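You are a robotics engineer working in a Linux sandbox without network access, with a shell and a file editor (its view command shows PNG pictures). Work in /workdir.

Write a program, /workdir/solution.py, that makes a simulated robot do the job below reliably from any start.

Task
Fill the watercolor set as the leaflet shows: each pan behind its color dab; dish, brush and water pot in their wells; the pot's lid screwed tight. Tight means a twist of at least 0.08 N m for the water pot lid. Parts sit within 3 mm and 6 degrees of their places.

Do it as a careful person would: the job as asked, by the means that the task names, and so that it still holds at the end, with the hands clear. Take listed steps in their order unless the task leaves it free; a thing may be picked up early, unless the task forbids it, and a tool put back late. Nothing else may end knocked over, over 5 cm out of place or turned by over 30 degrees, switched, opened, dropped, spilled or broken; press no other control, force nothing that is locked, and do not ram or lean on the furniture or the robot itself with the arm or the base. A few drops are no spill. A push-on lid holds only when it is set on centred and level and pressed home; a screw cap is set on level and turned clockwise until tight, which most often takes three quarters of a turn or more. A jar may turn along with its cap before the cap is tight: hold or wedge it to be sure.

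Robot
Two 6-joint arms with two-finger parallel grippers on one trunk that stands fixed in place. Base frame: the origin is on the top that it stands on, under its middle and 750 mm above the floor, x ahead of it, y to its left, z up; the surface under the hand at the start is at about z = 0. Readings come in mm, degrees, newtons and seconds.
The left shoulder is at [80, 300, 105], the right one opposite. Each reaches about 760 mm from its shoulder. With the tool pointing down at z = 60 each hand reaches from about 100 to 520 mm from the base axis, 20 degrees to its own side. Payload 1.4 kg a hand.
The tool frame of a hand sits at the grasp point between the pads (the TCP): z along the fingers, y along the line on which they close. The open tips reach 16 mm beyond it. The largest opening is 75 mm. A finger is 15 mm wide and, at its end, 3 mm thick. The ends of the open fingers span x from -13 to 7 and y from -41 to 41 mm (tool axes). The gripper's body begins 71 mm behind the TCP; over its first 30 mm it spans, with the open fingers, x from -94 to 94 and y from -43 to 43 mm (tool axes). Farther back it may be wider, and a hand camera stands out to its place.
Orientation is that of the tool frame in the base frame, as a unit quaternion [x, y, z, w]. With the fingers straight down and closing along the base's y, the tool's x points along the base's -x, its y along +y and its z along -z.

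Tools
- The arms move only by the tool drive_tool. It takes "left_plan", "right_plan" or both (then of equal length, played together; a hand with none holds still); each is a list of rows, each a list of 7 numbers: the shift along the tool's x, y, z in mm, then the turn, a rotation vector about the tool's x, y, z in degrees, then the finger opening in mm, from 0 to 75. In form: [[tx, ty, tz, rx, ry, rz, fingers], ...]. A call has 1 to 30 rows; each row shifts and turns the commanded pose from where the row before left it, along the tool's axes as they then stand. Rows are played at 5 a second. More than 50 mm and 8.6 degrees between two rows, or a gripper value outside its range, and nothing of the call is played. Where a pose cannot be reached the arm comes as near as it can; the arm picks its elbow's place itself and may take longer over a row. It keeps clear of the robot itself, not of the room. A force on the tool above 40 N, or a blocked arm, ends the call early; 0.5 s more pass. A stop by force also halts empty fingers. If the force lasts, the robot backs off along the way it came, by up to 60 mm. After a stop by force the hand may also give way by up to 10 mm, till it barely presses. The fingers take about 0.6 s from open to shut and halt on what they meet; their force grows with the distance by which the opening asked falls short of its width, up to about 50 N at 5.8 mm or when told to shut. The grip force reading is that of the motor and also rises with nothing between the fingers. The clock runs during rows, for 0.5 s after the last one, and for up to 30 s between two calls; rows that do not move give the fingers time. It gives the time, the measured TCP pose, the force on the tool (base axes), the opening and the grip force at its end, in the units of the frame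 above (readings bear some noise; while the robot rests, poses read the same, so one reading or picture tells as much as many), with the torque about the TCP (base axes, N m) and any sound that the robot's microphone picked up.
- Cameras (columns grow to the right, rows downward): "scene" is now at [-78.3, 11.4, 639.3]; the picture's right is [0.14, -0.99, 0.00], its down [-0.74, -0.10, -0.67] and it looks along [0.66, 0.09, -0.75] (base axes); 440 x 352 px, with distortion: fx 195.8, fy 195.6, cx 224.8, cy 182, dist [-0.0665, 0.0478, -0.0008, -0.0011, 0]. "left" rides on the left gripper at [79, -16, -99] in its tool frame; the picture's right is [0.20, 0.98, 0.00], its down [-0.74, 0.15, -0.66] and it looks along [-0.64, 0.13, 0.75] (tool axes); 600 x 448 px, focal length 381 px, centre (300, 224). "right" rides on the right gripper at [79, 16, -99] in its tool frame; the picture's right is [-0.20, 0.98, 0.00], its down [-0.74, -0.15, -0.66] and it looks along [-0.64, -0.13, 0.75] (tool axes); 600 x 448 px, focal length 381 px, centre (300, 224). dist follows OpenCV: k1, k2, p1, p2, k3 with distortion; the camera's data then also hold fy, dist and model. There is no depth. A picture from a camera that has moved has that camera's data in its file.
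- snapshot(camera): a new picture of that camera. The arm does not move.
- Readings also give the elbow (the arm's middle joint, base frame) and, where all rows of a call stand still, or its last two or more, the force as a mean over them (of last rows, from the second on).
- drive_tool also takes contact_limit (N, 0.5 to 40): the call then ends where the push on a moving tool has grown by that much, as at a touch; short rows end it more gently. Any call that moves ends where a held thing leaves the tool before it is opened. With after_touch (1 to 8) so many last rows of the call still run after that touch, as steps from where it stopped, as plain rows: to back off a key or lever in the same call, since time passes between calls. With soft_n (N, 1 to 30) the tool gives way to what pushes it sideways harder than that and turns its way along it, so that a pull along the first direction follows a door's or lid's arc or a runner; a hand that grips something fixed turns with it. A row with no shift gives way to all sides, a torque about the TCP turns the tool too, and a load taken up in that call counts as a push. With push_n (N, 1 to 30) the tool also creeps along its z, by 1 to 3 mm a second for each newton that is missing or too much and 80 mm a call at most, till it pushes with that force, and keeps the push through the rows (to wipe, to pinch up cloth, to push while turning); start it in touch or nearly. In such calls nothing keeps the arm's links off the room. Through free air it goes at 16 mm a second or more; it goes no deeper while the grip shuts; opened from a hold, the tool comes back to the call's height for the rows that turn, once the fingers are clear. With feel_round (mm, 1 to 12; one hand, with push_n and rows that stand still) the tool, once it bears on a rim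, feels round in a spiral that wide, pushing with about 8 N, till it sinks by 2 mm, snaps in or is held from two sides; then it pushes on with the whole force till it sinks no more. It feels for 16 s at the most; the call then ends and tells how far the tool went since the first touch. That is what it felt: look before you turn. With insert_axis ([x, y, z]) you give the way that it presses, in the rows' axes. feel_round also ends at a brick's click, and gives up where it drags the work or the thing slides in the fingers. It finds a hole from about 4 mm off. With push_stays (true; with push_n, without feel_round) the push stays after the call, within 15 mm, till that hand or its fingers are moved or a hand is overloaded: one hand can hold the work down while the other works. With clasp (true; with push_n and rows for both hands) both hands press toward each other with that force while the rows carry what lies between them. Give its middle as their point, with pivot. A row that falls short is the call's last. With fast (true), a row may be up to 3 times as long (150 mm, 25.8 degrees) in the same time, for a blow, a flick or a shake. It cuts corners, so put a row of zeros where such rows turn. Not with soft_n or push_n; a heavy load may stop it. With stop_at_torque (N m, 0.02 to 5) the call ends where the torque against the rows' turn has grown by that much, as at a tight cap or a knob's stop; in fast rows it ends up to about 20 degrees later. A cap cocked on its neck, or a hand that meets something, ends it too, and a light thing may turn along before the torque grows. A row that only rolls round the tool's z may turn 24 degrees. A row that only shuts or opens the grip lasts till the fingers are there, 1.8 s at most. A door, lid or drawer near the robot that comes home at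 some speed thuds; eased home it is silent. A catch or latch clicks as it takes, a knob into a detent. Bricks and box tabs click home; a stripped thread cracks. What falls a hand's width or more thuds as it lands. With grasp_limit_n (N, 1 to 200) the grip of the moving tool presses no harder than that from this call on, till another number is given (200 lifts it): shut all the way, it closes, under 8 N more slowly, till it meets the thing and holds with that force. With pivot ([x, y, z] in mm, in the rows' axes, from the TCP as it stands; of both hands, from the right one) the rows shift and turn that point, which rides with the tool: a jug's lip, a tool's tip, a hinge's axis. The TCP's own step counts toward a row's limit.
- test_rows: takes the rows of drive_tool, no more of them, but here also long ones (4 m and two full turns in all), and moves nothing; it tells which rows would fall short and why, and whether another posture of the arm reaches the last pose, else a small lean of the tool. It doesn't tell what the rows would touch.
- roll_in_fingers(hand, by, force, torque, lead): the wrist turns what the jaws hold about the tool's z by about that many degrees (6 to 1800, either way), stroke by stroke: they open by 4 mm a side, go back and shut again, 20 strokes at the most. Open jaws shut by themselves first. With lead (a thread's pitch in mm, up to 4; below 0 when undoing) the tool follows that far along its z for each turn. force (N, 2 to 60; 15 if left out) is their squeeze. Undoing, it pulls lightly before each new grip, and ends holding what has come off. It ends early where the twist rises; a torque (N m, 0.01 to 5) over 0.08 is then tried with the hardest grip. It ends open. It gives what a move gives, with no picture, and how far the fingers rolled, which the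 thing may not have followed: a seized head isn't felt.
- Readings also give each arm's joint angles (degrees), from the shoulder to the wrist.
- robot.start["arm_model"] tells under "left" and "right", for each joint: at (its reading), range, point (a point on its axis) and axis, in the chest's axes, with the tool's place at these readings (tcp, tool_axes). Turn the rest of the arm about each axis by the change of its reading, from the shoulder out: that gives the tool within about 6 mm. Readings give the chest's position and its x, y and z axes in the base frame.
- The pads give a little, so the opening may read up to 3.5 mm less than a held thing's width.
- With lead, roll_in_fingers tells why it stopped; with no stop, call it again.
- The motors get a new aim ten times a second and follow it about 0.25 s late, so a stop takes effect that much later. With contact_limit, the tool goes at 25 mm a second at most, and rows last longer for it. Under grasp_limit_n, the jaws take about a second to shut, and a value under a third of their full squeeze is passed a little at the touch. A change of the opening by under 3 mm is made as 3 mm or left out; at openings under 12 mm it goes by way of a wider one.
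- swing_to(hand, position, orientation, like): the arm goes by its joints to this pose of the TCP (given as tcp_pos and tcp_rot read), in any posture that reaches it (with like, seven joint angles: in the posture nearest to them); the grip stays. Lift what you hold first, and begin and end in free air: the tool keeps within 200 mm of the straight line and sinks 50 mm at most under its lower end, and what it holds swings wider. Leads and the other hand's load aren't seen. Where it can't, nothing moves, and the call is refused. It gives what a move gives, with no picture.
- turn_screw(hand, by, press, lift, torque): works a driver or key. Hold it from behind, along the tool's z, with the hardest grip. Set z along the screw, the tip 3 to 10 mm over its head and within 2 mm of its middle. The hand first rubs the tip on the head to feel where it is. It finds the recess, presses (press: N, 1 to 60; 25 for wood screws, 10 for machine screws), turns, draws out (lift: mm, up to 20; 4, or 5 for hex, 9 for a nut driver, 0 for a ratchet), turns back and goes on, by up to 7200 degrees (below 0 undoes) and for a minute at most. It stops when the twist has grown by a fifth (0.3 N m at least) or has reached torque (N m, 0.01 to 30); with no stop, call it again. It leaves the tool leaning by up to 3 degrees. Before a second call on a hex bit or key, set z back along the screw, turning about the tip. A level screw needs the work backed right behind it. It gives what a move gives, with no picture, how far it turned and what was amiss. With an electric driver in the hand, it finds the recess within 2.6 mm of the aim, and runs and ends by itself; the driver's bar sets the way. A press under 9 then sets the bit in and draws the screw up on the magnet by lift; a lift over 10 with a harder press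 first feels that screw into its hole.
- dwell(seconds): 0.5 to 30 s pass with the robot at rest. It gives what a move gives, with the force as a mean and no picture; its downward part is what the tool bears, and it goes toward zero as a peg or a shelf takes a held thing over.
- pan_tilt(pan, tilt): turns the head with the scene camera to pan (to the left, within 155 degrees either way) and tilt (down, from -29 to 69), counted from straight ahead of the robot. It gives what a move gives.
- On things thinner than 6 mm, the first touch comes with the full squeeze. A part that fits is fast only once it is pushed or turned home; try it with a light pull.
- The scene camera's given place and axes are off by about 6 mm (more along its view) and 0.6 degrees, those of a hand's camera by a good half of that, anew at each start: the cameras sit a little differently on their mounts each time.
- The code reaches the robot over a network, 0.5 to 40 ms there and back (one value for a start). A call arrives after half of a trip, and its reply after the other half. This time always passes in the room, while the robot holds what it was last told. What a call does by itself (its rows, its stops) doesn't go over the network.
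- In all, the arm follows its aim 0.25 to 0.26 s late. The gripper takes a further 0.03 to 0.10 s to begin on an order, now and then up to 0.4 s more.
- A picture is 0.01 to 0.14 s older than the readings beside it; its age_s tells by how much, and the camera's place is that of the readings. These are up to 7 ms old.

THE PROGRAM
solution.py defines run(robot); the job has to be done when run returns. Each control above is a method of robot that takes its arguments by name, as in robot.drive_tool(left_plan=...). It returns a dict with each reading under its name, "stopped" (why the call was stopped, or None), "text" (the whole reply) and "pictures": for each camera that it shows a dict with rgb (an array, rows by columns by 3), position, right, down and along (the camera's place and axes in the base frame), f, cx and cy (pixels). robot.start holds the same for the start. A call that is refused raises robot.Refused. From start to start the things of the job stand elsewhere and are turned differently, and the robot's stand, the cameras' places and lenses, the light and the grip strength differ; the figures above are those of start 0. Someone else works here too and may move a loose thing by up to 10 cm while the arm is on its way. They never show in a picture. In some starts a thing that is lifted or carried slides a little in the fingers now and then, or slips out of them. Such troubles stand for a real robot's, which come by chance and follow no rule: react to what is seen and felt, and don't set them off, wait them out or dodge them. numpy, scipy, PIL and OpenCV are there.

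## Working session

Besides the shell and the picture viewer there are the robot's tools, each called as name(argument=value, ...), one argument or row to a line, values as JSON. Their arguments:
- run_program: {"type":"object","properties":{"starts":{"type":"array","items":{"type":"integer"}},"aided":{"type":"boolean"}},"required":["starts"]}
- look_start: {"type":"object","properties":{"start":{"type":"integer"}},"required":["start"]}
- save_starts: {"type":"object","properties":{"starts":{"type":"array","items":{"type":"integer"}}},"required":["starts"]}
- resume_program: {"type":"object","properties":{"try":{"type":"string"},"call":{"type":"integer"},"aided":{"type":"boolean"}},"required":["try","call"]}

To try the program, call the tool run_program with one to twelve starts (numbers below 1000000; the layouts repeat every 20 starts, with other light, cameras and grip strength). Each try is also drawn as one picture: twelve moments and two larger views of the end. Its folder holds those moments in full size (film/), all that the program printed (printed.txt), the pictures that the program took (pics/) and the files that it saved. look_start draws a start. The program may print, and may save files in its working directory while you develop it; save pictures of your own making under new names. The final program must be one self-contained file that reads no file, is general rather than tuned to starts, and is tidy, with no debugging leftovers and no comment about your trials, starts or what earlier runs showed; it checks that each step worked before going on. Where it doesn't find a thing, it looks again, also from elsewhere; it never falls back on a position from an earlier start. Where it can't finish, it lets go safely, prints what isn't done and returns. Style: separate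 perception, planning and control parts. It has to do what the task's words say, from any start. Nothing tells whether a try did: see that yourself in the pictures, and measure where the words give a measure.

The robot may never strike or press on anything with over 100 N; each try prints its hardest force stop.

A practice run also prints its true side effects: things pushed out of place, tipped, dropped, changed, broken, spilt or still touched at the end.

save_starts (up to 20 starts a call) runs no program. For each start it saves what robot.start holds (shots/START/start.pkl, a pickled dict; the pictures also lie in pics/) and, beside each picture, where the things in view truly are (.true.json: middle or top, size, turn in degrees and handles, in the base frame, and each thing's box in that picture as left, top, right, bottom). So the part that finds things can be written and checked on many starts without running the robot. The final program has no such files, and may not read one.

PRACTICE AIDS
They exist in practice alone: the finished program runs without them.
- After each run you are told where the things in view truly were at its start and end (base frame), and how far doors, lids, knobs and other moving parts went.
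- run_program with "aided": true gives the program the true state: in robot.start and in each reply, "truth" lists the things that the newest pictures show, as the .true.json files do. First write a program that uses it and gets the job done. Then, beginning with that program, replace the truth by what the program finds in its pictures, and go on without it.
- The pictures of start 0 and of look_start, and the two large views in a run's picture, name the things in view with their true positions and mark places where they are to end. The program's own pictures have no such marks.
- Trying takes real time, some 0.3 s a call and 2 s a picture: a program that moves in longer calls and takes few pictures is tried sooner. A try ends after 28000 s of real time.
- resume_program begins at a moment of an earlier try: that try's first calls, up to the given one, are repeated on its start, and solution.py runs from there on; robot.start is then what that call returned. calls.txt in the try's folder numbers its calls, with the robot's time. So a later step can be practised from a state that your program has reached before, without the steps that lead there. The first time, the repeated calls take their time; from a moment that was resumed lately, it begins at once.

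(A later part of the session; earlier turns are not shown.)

```bash
cd /workdir; cat src/p4_shapes.py src/p5_scene.py
```

```text
# ======================================================================================
# Perception: the parts
# ======================================================================================

def turned_around(rotations, step, span=360):
    """Each of these rotations, followed by turns about the vertical."""
    return [turn((0, 0, yaw)) @ rotation for rotation in rotations for yaw in range(0, span, step)]


class Shape:
    """A part's form in its own frame, whose origin is the middle of its underside."""
    name = ""
    half, height, rounding = (0.0, 0.0), 0.0, 0.0  # an upright box whose upright edges are rounded
    symmetry = 1                                   # how many turns about z leave the part as it is
    axis = None                                    # the axis about which a turn doesn't show, if any
    grip_height, grip_force = 0.0, 20.0            # where and how hard the fingertips take it
    patch, tint_share = 40, 0.4                    # a patch this wide shows at least this share of its tint

    def __init__(self):
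        self.round = self.rounding > 0
        self.corners = (cylinder_corners(self.rounding, 0, self.height) if self.round
                        else box_corners(self.half, 0, self.height))
        self.middle = UP * self.height / 2
        self.turns = [flat_pose(0, 0, 0, 360 * k / self.symmetry) for k in range(self.symmetry)]
        self.upright = [np.eye(3)] if self.round else turned_around([np.eye(3)], 15, 360 // self.symmetry)
        self.unusual = turned_around([turn((0, tilt, 0)) for tilt in (20, 38)], 45) if self.round else []

    def edges(self, eye):
        raise NotImplementedError

    def tinted(self, tone):
        """Which of these colors (logarithms of their ratio to the board's) the part may have."""
        raise NotImplementedError

    def guesses(self, cells):
        """Lists of (place, rotation) to try for a patch of tinted cells: the usual poses first."""
        return [[(cells.mean(axis=0), rotation) for rotation in group] for group in (self.upright, self.unusual)]

    def rest_height(self, rotation, middles):
        """How high the part's middle lies over each of these places when the part touches the ground."""
        points = np.vstack([(self.corners - self.middle) * (share, share, 1) for share in (1, 0.7, 0.35)]) @ rotation.T
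        x, y = (np.asarray(middles)[..., None, k] + points[:, k] for k in (0, 1))
        return np.max(ground_height(x, y) - points[:, 2], axis=-1)

    def nearest_turn(self, frame, other):
        """Of the poses that look like frame, the one that is turned least against other."""
        return max((frame @ step for step in self.turns), key=lambda option: np.sum(option[:3, :3] * other[:3, :3]))

    def apart(self, first, second):
        """Distance and angle between two poses, as far as they can be told apart."""
        distance = np.linalg.norm(place_points(first, self.middle) - place_points(second, self.middle))
        if self.axis is None:
            return distance, apart(self.nearest_turn(first, second), second)[1]
        return distance, angle_between(first[:3, self.axis], second[:3, self.axis])

    def at(self, middle, rotation):
        return pose(middle - rotation @ self.middle, rotation)

    def resting_on_ray(self, picture, pixel, rotation):
        """The nearest pose with this rotation that touches the ground and has its middle at this pixel."""
        middles = picture.on_plane(pixel, np.arange(65.0, 0, -1)[:, None])
        heights = self.rest_height(rotation, middles)
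        first = np.argmax(heights >= middles[:, 2])
        return self.at(picture.on_plane(pixel, min(heights[first], middles[first, 2] + 1)), rotation)


def whitish(tone):
    return (tone.min(axis=-1) > 0.25) & (np.abs(tone[..., 0] - tone[..., 2] - 0.12) < 0.25)


class Pan(Shape):
    name, half, height, symmetry, grip_height = "pan", (16.0, 11.0), 14.0, 2, 9.5
    patch, tint_share = 36, 0.1
    RIM, PAINT = rectangle_edges((0, 0), half, 13.5, -WHITER, 3), rectangle_edges((0, 0), (14.7, 9.7), 13.85, WHITER, 3)

    def __init__(self):
        super().__init__()
        self.unusual = (turned_around([turn((22, 0, 0)), turn((0, 22, 0))], 15)
                        + turned_around([turn((90, 0, 0)), turn((0, 90, 0))], 15, 180))

    def edges(self, eye):
        outline = box_silhouette(self.half, 0.3, 13.5, eye, ANY_CHANGE, 4)
        if unit(eye - UP * self.height)[2] < 0.2:
            return outline
        grazed = (eye[2] - self.height) / (eye @ eye) < 1 / 300  # the far rim is then too thin to be seen
        rims = [rim.select(rim.outward @ unit(eye) > (-0.35 if grazed else -1)) for rim in (self.RIM, self.PAINT)]
        return Edges.join([outline.select((outline.points[:, 2] < 13) | grazed), *rims])

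    def tinted(self, tone):
        return whitish(tone)


class Dish(Shape):
    name, half, height, rounding, symmetry, grip_height = "dish", (26.0, 26.0), 15.0, 26.0, 24, 9.0
    axis = 2
    INSIDE = ring_edges((0, 0), 23.3, 15.0, BRIGHTER, 28)

    def edges(self, eye):
        return Edges.join([cylinder_silhouette(26.0, 0, self.height, eye, ANY_CHANGE, 44), self.INSIDE])

    def tinted(self, tone):
        return whitish(tone)


class Lid(Shape):
    name, half, height, rounding, symmetry, grip_height = "lid", (16.5, 16.5), 12.0, 16.5, 24, 5.0
    axis = 2
    patch, tint_share = 26, 0.5

    def edges(self, eye):
        return cylinder_silhouette(16.3, 0.4, 11.4, eye, BRIGHTER, 44)

    def tinted(self, tone):
        return (tone[..., 1] < -0.2) & (tone[..., 0] - tone[..., 1] > 0.05) & (np.ptp(tone, axis=-1) < 0.35)


class Pot(Shape):
    name, half, height, symmetry, grip_height = "water pot", (18.0, 18.0), 41.0, 4, 21.0
    SHOULDER, NECK_RADIUS = 31.0, 12.4
    BODY, NECK = Solid(box_corners(half, 0, SHOULDER), -0.5), Solid(cylinder_corners(NECK_RADIUS, SHOULDER, 41), 0.5)
    MOUTH = Edges.join([ring_edges((0, 0), 9.4, 41.0, BRIGHTER, 22), ring_edges((0, 0), 12.4, 41.0, ANY_CHANGE, 16)])

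    def __init__(self):
        super().__init__()
        self.unusual = turned_around([turn((0, tilt, 0)) for tilt in (25, 65, 90, 115)], 15)

    def edges(self, eye):
        body = box_silhouette(self.half, 0, self.SHOULDER, eye, ANY_CHANGE, 3)
        neck = cylinder_silhouette(self.NECK_RADIUS, self.SHOULDER, self.height, eye, ANY_CHANGE, 16)
        neck = self.MOUTH if unit(eye - UP * self.height)[2] > 0.25 else neck.select(neck.points[:, 2] > self.SHOULDER)
        return Edges.join([body.select(in_sight(body.points, eye, [self.NECK])),
                           neck.select(in_sight(neck.points, eye, [self.BODY]))])

    def tinted(self, tone):
        return (tone[..., 2] - tone[..., 0] > 0.25) & (tone[..., 1] > 0.05) & (tone[..., 2] - tone[..., 1] > 0.08)


class Brush(Shape):
    """Lies along its x axis, with the hairs toward +x."""
    name, half, height, grip_height = "brush", (70.0, 4.0), 8.0, 3.5
    axis, tint_share = 0, 0.13
    FROM_SHAFT = pose((0, 0, 4), turn((0, 90, 0)))

    def guesses(self, cells):
        along = np.r_[cv2.fitLine(cells[:, :2].astype(np.float32), cv2.DIST_HUBER, 0, 0.1, 0.01)[:2, 0], 0]
        yaw = np.degrees(np.arctan2(along[1], along[0]))
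        rotations = [turn((0, 0, yaw + extra)) for extra in (-3, 0, 3, 177, 180, 183)]
        return [[(cells.mean(axis=0) + rotation[:, 0] * offset, rotation)
                 for rotation in rotations for offset in (-20, 0, 20, 40, 60)]]

    def edges(self, eye):
        eye = place_points(inverse(self.FROM_SHAFT), eye)
        pieces = [cone_sides((3.8, 3.8), (-70, 30), eye, YELLOWER, 24),
                  cone_sides((3.9, 3.4), (30, 52), eye, ANY_CHANGE, 4),
                  cone_sides((3.1, 0.5), (58, 70), eye, ANY_CHANGE, 3)]
        for z, radius, change in ((-69.7, 3.8, -YELLOWER), (30, 4.0, BRIGHTER), (52.1, 3.4, -WHITER)):
            ring = ring_edges((0, 0), radius, z, change, 16)
            facing = ring.outward @ unit(eye * (1, 1, 0)) * (-1 if eye[2] < z < 0 else 1)
            pieces.append(ring._replace(outward=np.tile(UP, (16, 1))).select(facing > 0.6))
        return Edges.join(pieces).placed(self.FROM_SHAFT)

    def unrolled(self, frame):
        """The same pose of the shaft, with the frame's y axis level."""
        aside = unit(np.cross(UP, frame[:3, 0]))
        return self.at(place_points(frame, self.middle), np.c_[frame[:3, 0], aside, np.cross(frame[:3, 0], aside)])

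    def tinted(self, tone):
        return (tone[..., 2] - tone[..., 0] > 0.45) & (tone[..., 1] < 0.05) & (tone[..., 2] - tone[..., 1] > 0.3)


PAN, DISH, BRUSH, POT, LID = Pan(), Dish(), Brush(), Pot(), Lid()


class Ground:
    """A picture laid onto the work area, cell by cell, with its colors measured against the board's."""
    CELL, LEVEL, RANGE = 2.0, 20.0, 320.0
    POINTS = np.stack(np.meshgrid(np.arange(-220, 165, CELL), np.arange(-560, 560, CELL), [LEVEL], indexing="ij"),
                      axis=-1)[:, :, 0]

    def __init__(self, picture, board_color):
        self.picture = picture
        points = self.POINTS.reshape(-1, 3)
        shown = np.linalg.norm(points - picture.eye, axis=1) < self.RANGE
        shown[shown] = picture.shows(points[shown])
        self.shown = shown.reshape(self.POINTS.shape[:2])
        self.pixels = picture.project(self.POINTS)
        colors = sample(picture.rgb, self.pixels)
        behind = picture.on_plane(self.pixels, BOARD_TOP)[..., :2] - BOARD_MIDDLE
        beyond = (np.abs(behind) - BOARD_HALF).max(axis=-1)
        on_mat = self.shown & (beyond < -10) & ((np.abs(self.POINTS[..., :2]) - HOLDER_HALF).max(axis=-1) > 25)
        self.board_color = np.median(colors[on_mat], axis=0) if on_mat.sum() > 500 else board_color
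        self.tones = self.tone(colors)
        brightness = cv2.GaussianBlur(self.tones.mean(axis=-1), (0, 0), 0.8)
        rough = cv2.morphologyEx(brightness, cv2.MORPH_GRADIENT, np.ones((3, 3))) > 0.1
        rough &= (beyond > 16) & (cv2.erode(self.shown.astype(np.uint8), np.ones((7, 7))) > 0)
        rough = (cv2.dilate(rough.astype(np.uint8), np.ones((7, 7))) > 0) & (behind[..., 0] < BOARD_HALF[0])
        self.notable = (beyond < -3) | rough

    def tone(self, colors):
        return np.log((colors + 10) / (self.board_color + 10)).astype(np.float32)

    def covered_by(self, corners, margin):
        """The cells that a convex body hides."""
        feet = (self.picture.on_plane(self.picture.project(corners), self.LEVEL) - self.POINTS[0, 0]) / self.CELL
        hull = cv2.convexHull(feet[:, 1::-1].round().clip(-2000, 2000).astype(np.int32))
        mask = cv2.fillConvexPoly(np.zeros(self.shown.shape, np.uint8), hull, 1)
        return cv2.polylines(mask, [hull], True, 1, int(2 * margin / self.CELL) + 1) > 0

    def hide(self, corners):
        """Takes a known body out of the search, along with what lies behind it."""
        self.shown &= ~self.covered_by(corners, 2)
        self.picture.blockers.append(Solid(corners, 0.5))

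    def search(self, shape):
        """Yields the poses of the parts of this shape that the picture shows."""
        tinted = shape.tinted(self.tones) & (self.notable | (shape not in (PAN, DISH)))
        for _ in range(24 if shape is PAN else 6):
            tinted &= self.shown
            share = cv2.blur(tinted.astype(np.float32), (int(shape.patch / self.CELL),) * 2)
            if share.max() < shape.tint_share:
                return
            peak = self.POINTS[np.unravel_index(share.argmax(), share.shape)]
            near = np.linalg.norm(self.POINTS - peak, axis=-1) < 0.75 * shape.patch
            found = self._identify(shape, self.POINTS[near & tinted])
            if found is None:
                tinted &= ~near
            else:
                yield found
                self.hide(place_points(found, shape.corners))

    def _identify(self, shape, cells):
        picture = self.picture
        radius = 0.35 * shape.patch * picture.focal / np.linalg.norm(cells[0] - picture.eye)
        for group in shape.guesses(cells):
            ranked = []
            for place, rotation in group:
                guess = shape.resting_on_ray(picture, picture.project(place), rotation)
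                edges = shape.edges(place_points(inverse(guess), picture.eye)).placed(guess)
                shift, score = picture.best_shift(edges, radius, 2.5)
                ranked.append((score / np.sqrt(len(edges.points)), picture.project(place) + shift, rotation))
            ranked.sort(key=lambda guess: -guess[0])
            fits = [fit_resting(picture, shape, shape.resting_on_ray(picture, *guess[1:])) for guess in ranked[:4]]
            fits = [fit for fit in fits if self.bears_out(shape, fit)]
            if fits:
                return max(fits, key=lambda fit: (fit.support - 0.5) * fit.count).pose
        return None

    def bears_out(self, shape, fit, least_share=0.7):
        """Whether a fit is well supported, shows enough of the part and has the part's tint."""
        eye = place_points(inverse(fit.pose), self.picture.eye)
        care = 0.0 if fit.pose[2, 2] > 0.99 else 0.1
        if (fit.support < 0.7 + care or fit.weakest < 0.45 + care
                or fit.count < (least_share + care) * len(shape.edges(eye).points)):
            return False
        if shape is PAN and np.abs(fit.pose[2, :3]).max() < 0.99 and unit(eye)[2] < 0.4:
            return False
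        covered = self.covered_by(place_points(fit.pose, shape.corners), 0) & self.shown
        return shape.tinted(self.tones[covered]).sum() > shape.tint_share * covered.sum()

    def paint(self, frame, half):
        """The tone of a flat patch that lies in this frame's xy plane, or None if it is hidden."""
        grid = np.array(list(itertools.product(*[np.linspace(-h, h, 6) for h in half], [0.0])))
        facing = unit(self.picture.eye - frame[:3, 3]) @ frame[:3, 2] > 0.3
        color = self.picture.color_at(place_points(frame, grid)) if facing else None
        return None if color is None else self.tone(color)


def fit_part(picture, shape, guess, deviations, reaches=(8, 4, 2)):
    """Fits a shape whose middle may be shifted and turned by so much from where the guess has it."""
    def model(eye):
        edges = shape.edges(eye + shape.middle)
        return edges._replace(points=edges.points - shape.middle)

    fit = fit_edges([(picture, model)], guess @ pose(shape.middle), deviations, reaches)
    return fit._replace(pose=fit.pose @ pose(-shape.middle))


def fit_resting(picture, shape, guess):
    """Fits a shape freely, then prefers the pose that lies flat on the ground if it fits as well."""
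    free = fit_part(picture, shape, guess, spread([6, 6, 4], [7, 7, 10]), (10, 8, 4, 2))
    if shape is BRUSH:
        free = free._replace(pose=BRUSH.unrolled(free.pose))
    lowest = np.abs(free.pose[2, :3]).argmax()
    lean = np.cross(free.pose[:3, lowest] * np.sign(free.pose[2, lowest]), UP)
    if np.linalg.norm(lean) > 0.2:
        return free
    level = turn(unit(lean) * np.degrees(np.arcsin(np.linalg.norm(lean)))) @ free.pose[:3, :3]
    middle = place_points(free.pose, shape.middle)
    start = shape.resting_on_ray(picture, picture.project(middle), level)
    if abs(place_points(start, shape.middle)[2] - middle[2]) > 9:
        return free
    flat = fit_part(picture, shape, start, spread([4, 4, 0.6], [0.3, 0.3, 6]), (4, 2))
    return flat if flat.support > free.support - 0.08 else free


# ======================================================================================
# Perception: what lies where
# ======================================================================================

class Tone:
    """A color that is averaged over pictures; close and steep views count most."""

    def __init__(self):
        self.total, self.weight = np.zeros(3), 0.0

    def add(self, ground, frame, half):
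        tone = ground.paint(frame, half)
        if tone is not None:
            view = (ground.picture.eye - frame[:3, 3]) / 200
            weight = (view @ frame[:3, 2] / (view @ view)) ** 4
            self.total, self.weight = self.total + weight * tone, self.weight + weight

    def differs_from(self, other):
        if not (self.weight and other.weight):
            return 1.0
        first, second = (np.exp(0.7 * tone.total / tone.weight) for tone in (self, other))
        change = first / first.mean() - second / second.mean()
        return float(np.hypot(np.linalg.norm(change), 0.7 * np.log(first.mean() / second.mean())))


@dataclass(eq=False)
class Part:
    shape: Shape
    pose: np.ndarray
    range: float  # from how far its pose was measured
    paint: Tone = field(default_factory=Tone)

    @property
    def middle(self):
        return place_points(self.pose, self.shape.middle)

    @property
    def corners(self):
        return place_points(self.pose, self.shape.corners)


@dataclass(eq=False)
class Seat:
    """Where a part belongs, and how deep it sinks in there."""
    name: str
    shape: Shape
    goal: np.ndarray
    depth: float
    dab: Tone = field(default_factory=Tone)

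    def holds(self, frame):
        distance, angle = self.shape.apart(frame, self.goal)
        return distance < 2.3 and angle < 4.0


def make_seats():
    """The seats in the leaflet's order."""
    def well(name, shape, middle, depth, yaw=0):
        return Seat(name, shape, flat_pose(*middle, HOLDER_TOP - depth, yaw), depth)

    seats = [well(f"pan {k % 6 + 1} of the {('back', 'front')[k // 6]} row", PAN, middle, PAN_WELL_DEPTH)
             for k, middle in enumerate(PAN_WELLS)]
    seats += [well("dish", DISH, DISH_WELL, DISH_WELL_DEPTH), well("brush", BRUSH, BRUSH_WELL, BRUSH_WELL_DEPTH, -90),
              well("water pot", POT, POT_WELL, POT_WELL_DEPTH)]
    return seats + [Seat("lid", LID, shifted(seats[-1].goal, UP * (POT.height - LID_DEPTH)), LID_DEPTH)]


class Scene:
    """The parts that lie about or sit in their seats, as last seen."""
    SURE_RANGE = 270  # a part that is in full view this near is either recognized or gone

    def __init__(self):
        self.seats = make_seats()
        self.parts = []
        self.lost = []  # places where a part was last known to be

    def all_of(self, shape):
        return [part for part in self.parts if part.shape is shape]

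    def missing(self, shape):
        return sum(seat.shape is shape for seat in self.seats) - len(self.all_of(shape))

    def forget(self, part):
        if part in self.parts:
            self.parts.remove(part)
        self.lost.append(part.middle)

    def part_for(self, seat):
        """The part that belongs in this seat, or None if it hasn't been found."""
        parts = self.all_of(seat.shape)
        if seat.shape is not PAN or not parts:
            return parts[0] if parts else None
        seats = [other for other in self.seats if other.shape is PAN]
        costs = np.array([[other.dab.differs_from(part.paint) ** 2 for part in parts] for other in seats])
        return {seats[i]: parts[j] for i, j in zip(*linear_sum_assignment(costs))}.get(seat)

    def is_filled(self, seat):
        part = self.part_for(seat)
        return part is not None and seat.holds(part.pose)

    def solids(self, margin):
        return [HOLDER_SOLID] + [Solid(part.corners, margin) for part in self.parts]

    def observe(self, ground):
        """Brings the known parts up to date with a picture, and takes in those that are new in it."""
        eye, confirmed = ground.picture.eye, []
        for part in sorted(self.parts, key=lambda part: np.linalg.norm(part.middle - eye)):
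            if self._check(ground, part):
                confirmed.append(part)
            if part in self.parts:
                ground.hide(part.corners)
        for shape in (POT, DISH, LID, PAN, BRUSH):
            for found in ground.search(shape):
                part = Part(shape, self._seated(ground, shape, found), np.linalg.norm(found[:3, 3] - eye))
                self._read_paint(ground, part)
                stale = [other for other in self.all_of(shape) if other not in confirmed]
                if stale and not self.missing(shape):
                    self.parts.remove(min(stale, key=lambda other: other.paint.differs_from(part.paint)))
                if self.missing(shape):
                    self.parts.append(part)
                    confirmed.append(part)
        for seat in self.seats:
            if seat.shape is PAN:
                seat.dab.add(ground, shifted(seat.goal, (DAB_OFFSET, 0, seat.depth)), np.multiply(DAB_HALF, 0.6))

    def _check(self, ground, part):
        """Measures a known part anew if the picture shows it well; forgets it if it is gone."""
        picture, shape = ground.picture, part.shape
        distance = np.linalg.norm(part.middle - picture.eye)
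        points = shape.edges(place_points(inverse(part.pose), picture.eye)).placed(part.pose).points
        points = points[points[:, 2] > ground_height(*part.middle[:2]) - 1]
        share = picture.shows(points).mean() if len(points) and distance < Ground.RANGE else 0
        if share < 0.6:
            return False
        found = self._seated(ground, shape, part.pose, None)
        if found is None:
            fit = fit_resting(picture, shape, part.pose)
            found = fit.pose if ground.bears_out(shape, fit, 0.5) else None
        if found is None:
            if share > 0.9 and distance < min(self.SURE_RANGE, part.range + 60):
                self.forget(part)
            return False
        if distance < part.range + 30:
            part.pose, part.range = found, distance
        self._read_paint(ground, part)
        return True

    def _seated(self, ground, shape, frame, otherwise=...):
        """The goal of the seat near this pose if the picture shows the part in it."""
        for seat in self.seats:
            if seat.shape is shape and shape.apart(frame, seat.goal)[0] < 12:
                goal = shape.nearest_turn(seat.goal, frame)
                fit = fit_part(ground.picture, shape, goal, spread([1.5] * 3, [2.5] * 3), (6, 3, 2))
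                if ground.bears_out(shape, fit, 0.35) and seat.holds(fit.pose):
                    return goal
        return frame if otherwise is ... else otherwise

    @staticmethod
    def _read_paint(ground, part):
        if part.shape is PAN:
            part.paint.add(ground, part.pose @ pose(UP * PAN.height), (11, 6.5))
```

```bash
cd /workdir; cat src/p6_plan.py src/p7_arm.py; cat src/build.py dev/mont.py dev/dbg.py
```

```text
# ======================================================================================
# Planning
# ======================================================================================

class Block(NamedTuple):
    """An obstacle: a box about a frame's origin whose upright edges may be rounded."""
    frame: np.ndarray
    half: tuple
    rounding: float = 0.0

    @staticmethod
    def upright(middle, half, top):
        return Block(pose((*middle, 0)), (*half, top))

    @staticmethod
    def around(part):
        shape = part.shape
        return Block(part.pose @ pose(shape.middle), (*shape.half, shape.height / 2), shape.rounding)

    def distances(self, points):
        beyond = np.abs((points - self.frame[:3, 3]) @ self.frame[:3, :3]) - self.half
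        x, y, z = beyond[..., 0] + self.rounding, beyond[..., 1] + self.rounding, beyond[..., 2]
        level = np.hypot(x.clip(0), y.clip(0)) + np.minimum(np.maximum(x, y), 0) - self.rounding
        return np.hypot(level.clip(0), z.clip(0)) + np.minimum(np.maximum(level, z), 0)


FLOOR = [Block(pose((0, 0, -100)), (2000, 2000, 100)), Block.upright(BOARD_MIDDLE, BOARD_HALF, BOARD_TOP),
         Block.upright((0, 0), HOLDER_HALF, HOLDER_TOP), Block.upright((0, 0), HOLDER_HALF + 8, BOARD_TOP + 9)]
RESTS = [Block.upright((REST_MIDDLE[0], side * (REST_HALF[1] - 4)), (REST_HALF[0], 4), REST_TOP) for side in (1, -1)]
LEAFLET = Block(pose((LEAFLET_FOOT, 0, 0), turn((0, LEAFLET_LEAN, 0))) @ pose((100, 0, 0)), (100, 2000, 300))
TIP = np.array([-0.5, 0.0, 14.5])  # where the fingertips press on a part, in the tool frame


def hand_points(gap):
    """Points on the outside of a hand with this opening, in the tool frame."""
    depths, *columns = np.array(FINGER_SECTIONS[::-1]).T
    points = []
    for z in (16, 11, 5, -3, -12, -30, -50):
        far, inner, outer = (np.interp(z, depths, column) for column in columns)
        xs = np.linspace(far, FINGER_NEAR_X, int((FINGER_NEAR_X - far) / (6 if z > 0 else 14)) + 2)
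        points += itertools.product(xs, np.outer((1, -1), gap / 2 + np.array([inner, outer])).ravel(), [z])
    points += itertools.product(np.linspace(-94, 94, 7), (-43, -15, 15, 43), [-71])
    points += itertools.product((-125, 100), (-45, 0, 45), (-130, -200))
    return np.array(points, float)


def load_points(shape, held):
    """Points on the outside of a part that has this pose in the tool frame."""
    shares = np.linspace(0, 1, 7 if shape is BRUSH else 2, endpoint=False)
    return place_points(held, np.vstack([shape.middle + (shape.corners - shape.middle) * (1 - share, 1, 1)
                                         for share in shares]))


def clearance(tools, points, blocks):
    """For each of a stack of tool poses, how far these points of the tool frame keep from the blocks."""
    result = np.full(len(tools), 60.0)
    span = np.linalg.norm(points, axis=1).max()
    for block in blocks:
        near = np.flatnonzero(block.distances(tools[:, :3, 3]) < (span if block is LEAFLET else 150))
        for some in np.array_split(near, 1 + len(near) // 2000):
            placed = points @ tools[some, :3, :3].transpose(0, 2, 1) + tools[some, None, :3, 3]
            result[some] = np.minimum(result[some], block.distances(placed).min(axis=1))
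    return result


class Grips(NamedTuple):
    """Ways to hold a shape, by closing axis and by pitch about that axis."""
    tools: np.ndarray  # the tool's poses in the part's frame
    widths: list

    @staticmethod
    def of(shape):
        axes = [(np.eye(3), 2 * shape.half[1])]
        if shape is BRUSH:
            axes.append((turn((0, 0, 180)), 2 * shape.half[1]))
        if shape is PAN:
            axes += [(turn((0, 0, 90)), 2 * shape.half[0]), (turn((90, 0, 0)), shape.height)]
        tools = [[pose(UP * (shape.height / 2 if axis[2, 1] > 0.5 else shape.grip_height), axis @ pointing_down(0, pitch))
                  @ pose(-TIP) for pitch in range(0, 360, 10)] for axis, _ in axes]
        return Grips(np.array(tools), [width for _, width in axes])


class Move(NamedTuple):
    """One pick and place: the part's poses before and after, and the tool's pose in its frame."""
    arm: "Arm"
    start: np.ndarray
    grip: np.ndarray
    width: float
    target: np.ndarray
    rest: np.ndarray  # where the part comes to rest at a stopover; None if the target is its seat


class Planner:
    HOVER, PICK_SLACK, RELEASE_SLACK = 38.0, 13.0, 5.0
    STOPOVER_COST = 3.0

    def __init__(self, scene, arms):
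        self.scene, self.arms = scene, arms

    def obstacles(self, arm, ignore=()):
        """What the hand has to keep clear of, besides the floor."""
        blocks = [Block.around(part) for part in self.scene.parts if part not in ignore] + RESTS + [LEAFLET]
        for other in self.arms:
            blocks.append(Block.upright(other.foot[:2], (40, 105), 22))
            if other is not arm:
                blocks.append(Block(other.parking @ pose((0, 0, -120)), (130, 70, 150)))
        return blocks

    def _costs(self, arm, tools, gap, others, blocks, steepest=50):
        """How awkward each tool pose is for this arm; others are shifts (set and tool axes) to be reached too."""
        shape, tools = tools.shape[:-2], tools.reshape(-1, 4, 4)
        tilts = np.degrees(np.arccos(np.clip(-tools[:, 2, 2], -1, 1)))
        open_ = np.flatnonzero(tilts <= steepest + 1)
        room = np.min([arm.room(shifted(tools[open_], outer) @ inner) for outer, inner in others], axis=0)
        open_, room = open_[room > 2], room[room > 2]
        points = hand_points(gap)
        beside, below = clearance(tools[open_], points, blocks), clearance(tools[open_], points, FLOOR)
        cost = (tilts[open_] / 28) ** 2 + 2 * (1 - room / 14).clip(0) ** 2 + 3 * (1 - beside / 7).clip(0) ** 2
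        costs = np.full(len(tools), np.inf)
        costs[open_] = np.where((beside > 0.4) & (below > -3.5), cost + 0.4 * (2.5 - below).clip(0), np.inf)
        return costs.reshape(shape)

    def _grip_costs(self, part, frames, seat=None):
        """Costs by frame, arm, closing axis and pitch of holding the part there, and its best turn for each."""
        grips, turns = Grips.of(part.shape), np.array(part.shape.turns)
        others = [(0, np.eye(4)), (UP * (seat.depth + 18 if seat else 25), np.eye(4)), (0, pose(-UP * self.HOVER))]
        if seat and seat.shape is LID:
            others += [(0, pose(rotation=turn((0, 0, angle)))) for angle in (-30, 30, 60)]
        slack, steepest = (self.RELEASE_SLACK, 0 if seat.shape is LID else 30) if seat else (self.PICK_SLACK, 50)
        costs = np.array([[self._costs(arm, (frames[:, None] @ turns)[:, :, None] @ tools, width + slack, others,
                                       self.obstacles(arm, [part]), steepest)
                           for tools, width in zip(*grips)] for arm in self.arms]).transpose(2, 0, 1, 4, 3)
        return costs.min(axis=-1), costs.argmin(axis=-1)

    def _stopovers(self, part):
        """Poses in which the part may be set down on free parts of the board."""
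        shape, rotations = part.shape, turned_around([np.eye(3)], 15, 360 // part.shape.symmetry)
        if part.pose[2, 2] < 0.7 and not shape.round:
            lying = [turn((0, 90, 0))] + ([turn((90, 0, 0))] if shape is PAN else [])
            rotations += turned_around(lying, 15)
        spots = np.array(list(itertools.product((-65, -15, 35, 85), (-300, -240, -190, 190, 240, 300), [20])), float)
        blocks = [Block.around(other) for other in self.scene.parts if other is not part] + FLOOR[2:]
        free = np.min([block.distances(spots) for block in blocks], axis=0) > np.hypot(*shape.half) + 14
        return np.array([shape.at(np.r_[spot[:2], shape.rest_height(rotation, spot)], rotation)
                         for spot in spots[free] for rotation in rotations]).reshape(-1, 4, 4)

    def move(self, part, seat, busy):
        """The first move of the cheapest way to bring a part to its seat, or None. busy is the arm in use."""
        grips, turns = Grips.of(part.shape), part.shape.turns
        (pick,), (pick_turns,) = self._grip_costs(part, part.pose[None])
        (place,), (place_turns,) = self._grip_costs(part, seat.goal[None], seat)
        pick = pick + np.array([0.0 if arm is busy else 0.3 for arm in self.arms])[:, None, None]
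        onward = place
        stops = self._stopovers(part) if (pick + place).min() > self.STOPOVER_COST + 1 else []
        if len(stops):
            take, stop_turns = self._grip_costs(part, stops)
            slips = (0,) if part.pose[2, 2] > 0.7 else (0, 1, -1, 2, -2)  # set down askew, it rocks onto its face
            leave = np.array([np.roll(take, -slip, axis=-1) + 0.7 * abs(slip) for slip in slips])
            for _ in range(3):
                values = (take + onward).min(axis=(1, 2, 3)) + self.STOPOVER_COST
                by_stop = leave + values[:, None, None, None]
                onward = np.minimum(place, by_stop.min(axis=(0, 1)))
        choice = side, axis, pitch = np.unravel_index((pick + onward).argmin(), pick.shape)
        if not np.isfinite(pick[choice] + onward[choice]):
            return None
        grip, target, rest = grips.tools[axis, pitch], seat.goal @ turns[place_turns[choice]], None
        if onward[choice] < place[choice]:
            slip, stop = np.unravel_index(by_stop[(..., *choice)].argmin(), by_stop.shape[:2])
            pitch = (pitch + slips[slip]) % grips.tools.shape[1]
            rest = stops[stop] @ turns[stop_turns[stop, side, axis, pitch]]
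            target = rest @ grips.tools[axis, pitch] @ inverse(grip)
        return Move(self.arms[side], part.pose @ turns[pick_turns[choice]], grip, grips.widths[axis], target, rest)

    def widest_opening(self, arm, tool, part, width, most):
        """The widest opening, up to most beyond the part's width, at which the fingers keep off the neighbours."""
        for slack in np.arange(most, self.RELEASE_SLACK, -2):
            gap = min(width + slack, FULL_OPENING)
            if clearance(tool[None], hand_points(gap), self.obstacles(arm, [part]))[0] > slack / 4:
                return gap
        return width + self.RELEASE_SLACK

    def route(self, arm, goal, gap):
        """Tool poses from where the hand is to goal, as low as the things in the way allow."""
        start = arm.tool
        first, last = arm.joints_for(start), arm.joints_for(goal)
        shares = np.linspace(0, 1, 2 + int(max(apart(start, goal)[0] / 20, np.abs(last - first).max() / 7)))[:, None]
        tools = np.array([arm.tool_for(joints) for joints in first + shares * (last - first)])
        tools[0], tools[-1] = start, goal
        line = start[:3, 3] + shares * (goal[:3, 3] - start[:3, 3]) - arm.foot
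        radii = np.linalg.norm(line[:, :2], axis=1, keepdims=True)
        line[:, :2] *= np.maximum(min(radii[0, 0], radii[-1, 0], 230) / radii, 1)
        tools[:, :3, 3] = line + arm.foot

        points = hand_points(max(gap, arm.gap))
        if arm.load:
            points = np.vstack([points, load_points(arm.load.shape, arm.held)])
        blocks = [Block.around(part) for part in self.scene.parts] + FLOOR + RESTS
        lifts = np.arange(0, 100, 4.0)
        free = np.array([clearance(shifted(tools, UP * lift), points, blocks) for lift in lifts]) > 7
        heights = tools[:, 2, 3] + lifts[free.argmax(axis=0)]
        heights = np.max([np.r_[heights[1:], 0], heights, np.r_[0, heights[:-1]]], axis=0)
        tools[:, 2, 3] = np.minimum(np.maximum.accumulate(heights), np.maximum.accumulate(heights[::-1])[::-1])
        for _ in range(12):
            cramped = (arm.room(tools) < 0.5) & (np.linalg.norm(tools[:, :2, 3] - arm.foot[:2], axis=1) > 280)
            tools[cramped, :2, 3] -= 4 * unit(tools[cramped, :2, 3] - arm.foot[:2])
        return [*tools, goal]

    @staticmethod
    def entry(seat, target, signs):
        """Poses of a part on its way into a close-fitting well: one corner (or edge) dips in first, slides
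        against the walls, and guides the rest in."""
        shape, slack, dip = seat.shape, 2.8, 3.3
        low = np.r_[np.multiply(signs, shape.half), 0]
        runs = np.multiply(shape.half, 1 if shape.round else 2) - (0 if shape.round else slack)
        slopes = np.degrees(np.arctan(3.6 / runs)) * signs
        lean = np.array([-slopes[1], slopes[0], 0])

        def station(push, height, share):
            return target @ pose(low + np.r_[np.multiply(signs, push), height], turn(share * lean)) @ pose(-low)

        top = seat.depth
        return [station(-slack, top + 5, 1), station(-slack, top - dip, 1), station(5, top - dip, 1),
                station(4, top - dip - 1.5, 0.4), station(2, 0, 0), station(0, -1, 0)]


class Lookouts:
    """The poses from which an arm can look at the work area, and the cells that each of them shows."""
    GAP = 30.0
    CELLS = np.array(list(itertools.product(np.arange(-185, 150, 20), np.arange(-520, 521, 20), [Ground.LEVEL])))

    def __init__(self, arm, planner):
        tools = []
        for x, y, z in itertools.product(range(-140, 141, 35), range(-480, 481, 40), (100, 125)):
            heading = np.degrees(np.arctan2(y - arm.foot[1], x - arm.foot[0]))
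            tools += [pose((x, y, z), pointing_down(heading + yaw, pitch))
                      for yaw in (-50, 0, 50) for pitch in ((-20, -8, 5) if z == 100 else (0, 15))]
        tools = np.array(tools)
        tools = tools[arm.room(tools) > 8]
        self.tools = tools[clearance(tools, hand_points(self.GAP), planner.obstacles(arm)) > 30]
        self.joints = arm.joints_for(self.tools)

        lens = Picture(arm.lens, arm.mount)
        clear = np.zeros(lens.size[::-1], np.uint8)
        clear[1:lens.BODY_ROW, 1:-1] = 1
        for piece in finger_pieces(self.GAP):
            cv2.fillConvexPoly(clear, cv2.convexHull(lens.project(piece).clip(-999, 1999).astype(np.int32)), 0)
        margins = cv2.distanceTransform(clear, cv2.DIST_L2, 3)
        local = (self.CELLS - self.tools[:, None, :3, 3]) @ self.tools[:, :3, :3]
        ranges = np.linalg.norm(local - lens.eye, axis=-1)
        self.shows = (sample(margins, lens.project(local).clip(-5, 999))[..., 0] * ranges / lens.focal > 24) & (ranges < 285)

    def best(self, weights, joints):
        """The lookout that shows the most weight for the way to it, and its worth."""
        worth = self.shows @ weights / (1 + np.abs(self.joints - joints).max(axis=1) / 150)
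        return worth.argmax(), worth.max()


# ======================================================================================
# Control: one arm
# ======================================================================================

class Arm:
    """Drives one arm by true tool poses in the set frame, and takes calibrated pictures with its camera."""

    def __init__(self, robot, hand, base):
        self.robot, self.hand = robot, hand
        self.chain = Chain(robot.start["arm_model"][hand], np.array(robot.start["chest position"]))
        self.calibration = Calibration(self.chain, base)
        self._read(robot.start)
        self.aim, self.opening = self.reading, self.gap
        self.load, self.held = None, None  # the part in the fingers, and its pose in the tool frame
        self.lens = robot.start["pictures"][hand]
        axes = Rotation.from_matrix(np.array([self.lens[name] for name in ("right", "down", "along")]).T).as_matrix()
        self.mount = inverse(self.reading) @ pose(self.lens["position"], axes)
        self.board_color = np.array([90.0, 100.0, 95.0])
        self.foot = place_points(base, self.chain.foot * (1, 1, 0))
        outward = 10 * np.sign(self.chain.foot[1])
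        self.parking = base @ flat_pose(*self.chain.foot[:2], 0, outward) @ pose((200, 0, 135), pointing_down(0, 5))
        self._rough = inverse(base), np.eye(4)

    def _read(self, reply):
        hand = self.hand
        self.reading = pose(reply[f"{hand}_tcp_pos"], Rotation.from_quat(reply[f"{hand}_tcp_rot"]).as_matrix())
        self.gap = reply[f"{hand}_finger_gap"]
        self.force, self.torque = np.array(reply[f"{hand}_wrist_force"]), np.array(reply[f"{hand}_ft_torque"])

    @property
    def tool(self):
        return self.calibration.true_pose(self.reading)

    def room(self, tools):
        """By about how many degrees each of a stack of tool poses keeps within the arm's reach."""
        return self.chain.solve(self._rough[0] @ tools @ self._rough[1])[1]

    def joints_for(self, tools):
        return self.chain.solve(self._rough[0] @ tools @ self._rough[1])[0]

    def tool_for(self, joints):
        return inverse(self._rough[0]) @ self.chain.forward(joints)[0] @ inverse(self._rough[1])

    def drive(self, aims, opening=None, step=30.0, swing=8.0, **options):
        """Commands the arm through these readings and lets it come to rest; tells whether it got through."""
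        self.opening = float(self.opening if opening is None else np.clip(opening, 0, FULL_OPENING))
        rows, before = [], self.reading
        for aim in aims:
            twist = twist_between(self.aim, aim)
            count = int(np.ceil(max(np.linalg.norm(twist[:3]) / step, np.linalg.norm(twist[3:]) / swing, 0.01)))
            for _ in range(count):
                axes = self.aim[:3, :3]
                rows.append([*map(float, np.r_[twist[:3] @ axes, twist[3:] @ axes] / count), self.opening])
                self.aim = nudged(self.aim, twist / count)
        rows.append([0.0] * 6 + [self.opening])
        for some in np.array_split(rows, int(np.ceil(len(rows) / 30))):
            reply = self.robot.drive_tool(**{f"{self.hand}_plan": some.tolist()}, **options)
            self._read(reply)
            if reply["stopped"]:
                self.aim = self.reading
                break
        self.calibration.moved(apart(before, self.reading)[0] + 3 * apart(before, self.reading)[1])
        return not reply["stopped"]

    def follow(self, tools, opening=None, **options):
        return self.drive([self.calibration.reading_for(tool) for tool in tools], opening, **options)

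    def trust_reading(self, share):
        """Takes this share of the present lag for lasting, so that later commands make up for it."""
        self.aim = nudged(self.aim, share * twist_between(self.aim, self.reading))

    def settle(self, tool, distance=1.2, angle=0.8, **options):
        """Corrects the soft arm's lag until the tool is this near to the pose."""
        for _ in range(3):
            if np.all(np.less(apart(self.tool, tool), (distance, angle))):
                break
            if apart(self.aim, self.calibration.reading_for(tool))[0] < 0.1:
                self.trust_reading(0.7)
            if not self.follow([tool], **options):
                break

    def grip(self, force):
        self.drive([], 0, grasp_limit_n=force)

    def snapshot(self):
        return self.robot.snapshot(camera=self.hand)["pictures"][self.hand]

    def calibrate_mount(self):
        """Finds the camera's place on the hand from the fingers' outlines at several openings."""
        shots = [(self.lens, self.robot.start[f"{self.hand}_finger_gap"])]
        for opening in (70, 50, Lookouts.GAP):
            self.drive([], opening)
            shots.append((self.snapshot(), self.gap))
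        self.mount = find_mount(shots, self.mount)

    def picture(self, solids):
        """A picture with its true camera pose, and whether landmarks (not hidden by the solids) bore that out."""
        tool = self.tool
        picture = Picture(self.snapshot(), tool @ self.mount)

        def block_with_hand(load_too):
            pieces = [(piece, 1.2) for piece in finger_pieces(self.load_width() if self.load else self.gap)]
            if self.load and load_too:
                pieces.append((place_points(self.held, self.load.shape.corners), 3.0))
            picture.blockers = [Solid(place_points(tool, corners), margin) for corners, margin in pieces]

        block_with_hand(True)
        fit = locate(picture, self.calibration.doubt(self.reading), solids)
        located = fit.support > 0.68 and fit.count >= 25
        if located:
            self.calibration.learn(self.reading, inverse(fit.pose) @ tool, fit.information)
            self._rough = self.calibration.rough_reading(self.parking @ pose((-100, 0, 80)))
            tool = inverse(fit.pose) @ tool
            picture.camera = tool @ self.mount
        block_with_hand(False)
        picture.blockers.append(HOLDER_SOLID)
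        return picture, located

    def load_width(self):
        return np.ptp(place_points(self.held, self.load.shape.corners)[:, 1])

import glob,sys
src=''.join(open(f).read() for f in sorted(glob.glob('/workdir/src/p*.py')))
open('/workdir/dev/sol.py','w').write(src.rstrip()+'\n')
if 'final' in sys.argv: open('/workdir/solution.py','w').write(src.rstrip()+'\n')
import sys,cv2,numpy as np
def mont(ims,out,cols=3,scale=1,labels=None,rgb=True):
    o=[]
    for i,im in enumerate(ims):
        im=cv2.resize(np.ascontiguousarray(im),None,fx=scale,fy=scale,interpolation=cv2.INTER_CUBIC if scale>1 else cv2.INTER_AREA)
        if im.ndim==2: im=np.dstack([im]*3)
        cv2.putText(im,str(labels[i] if labels else i),(4,18),0,0.6,(255,255,0),2); o.append(im)
    H=max(i.shape[0] for i in o);W=max(i.shape[1] for i in o)
    o=[np.pad(i,((0,H-i.shape[0]),(0,W-i.shape[1]),(0,0))) for i in o]
    while len(o)%cols: o.append(np.zeros_like(o[0]))
    m=np.vstack([np.hstack(o[i:i+cols]) for i in range(0,len(o),cols)])
    cv2.imwrite(out,m[:,:,::-1] if rgb else m)
from sol import *
from mont import mont
def draw(P,edges,col=(0,255,0),im=None,L=3):
    im=P.rgb.astype('u1').copy() if im is None else im
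    e=edges.select(P.shows(edges.points))
    if len(e.points):
      u,n=P.trace(e)
      for a,b in zip(u,n):
        t=b[::-1]*[1,-1]*L/2
        cv2.line(im,tuple(np.round((a-t)*16).astype(int)),tuple(np.round((a+t)*16).astype(int)),col,1,cv2.LINE_AA,4)
    return im
```

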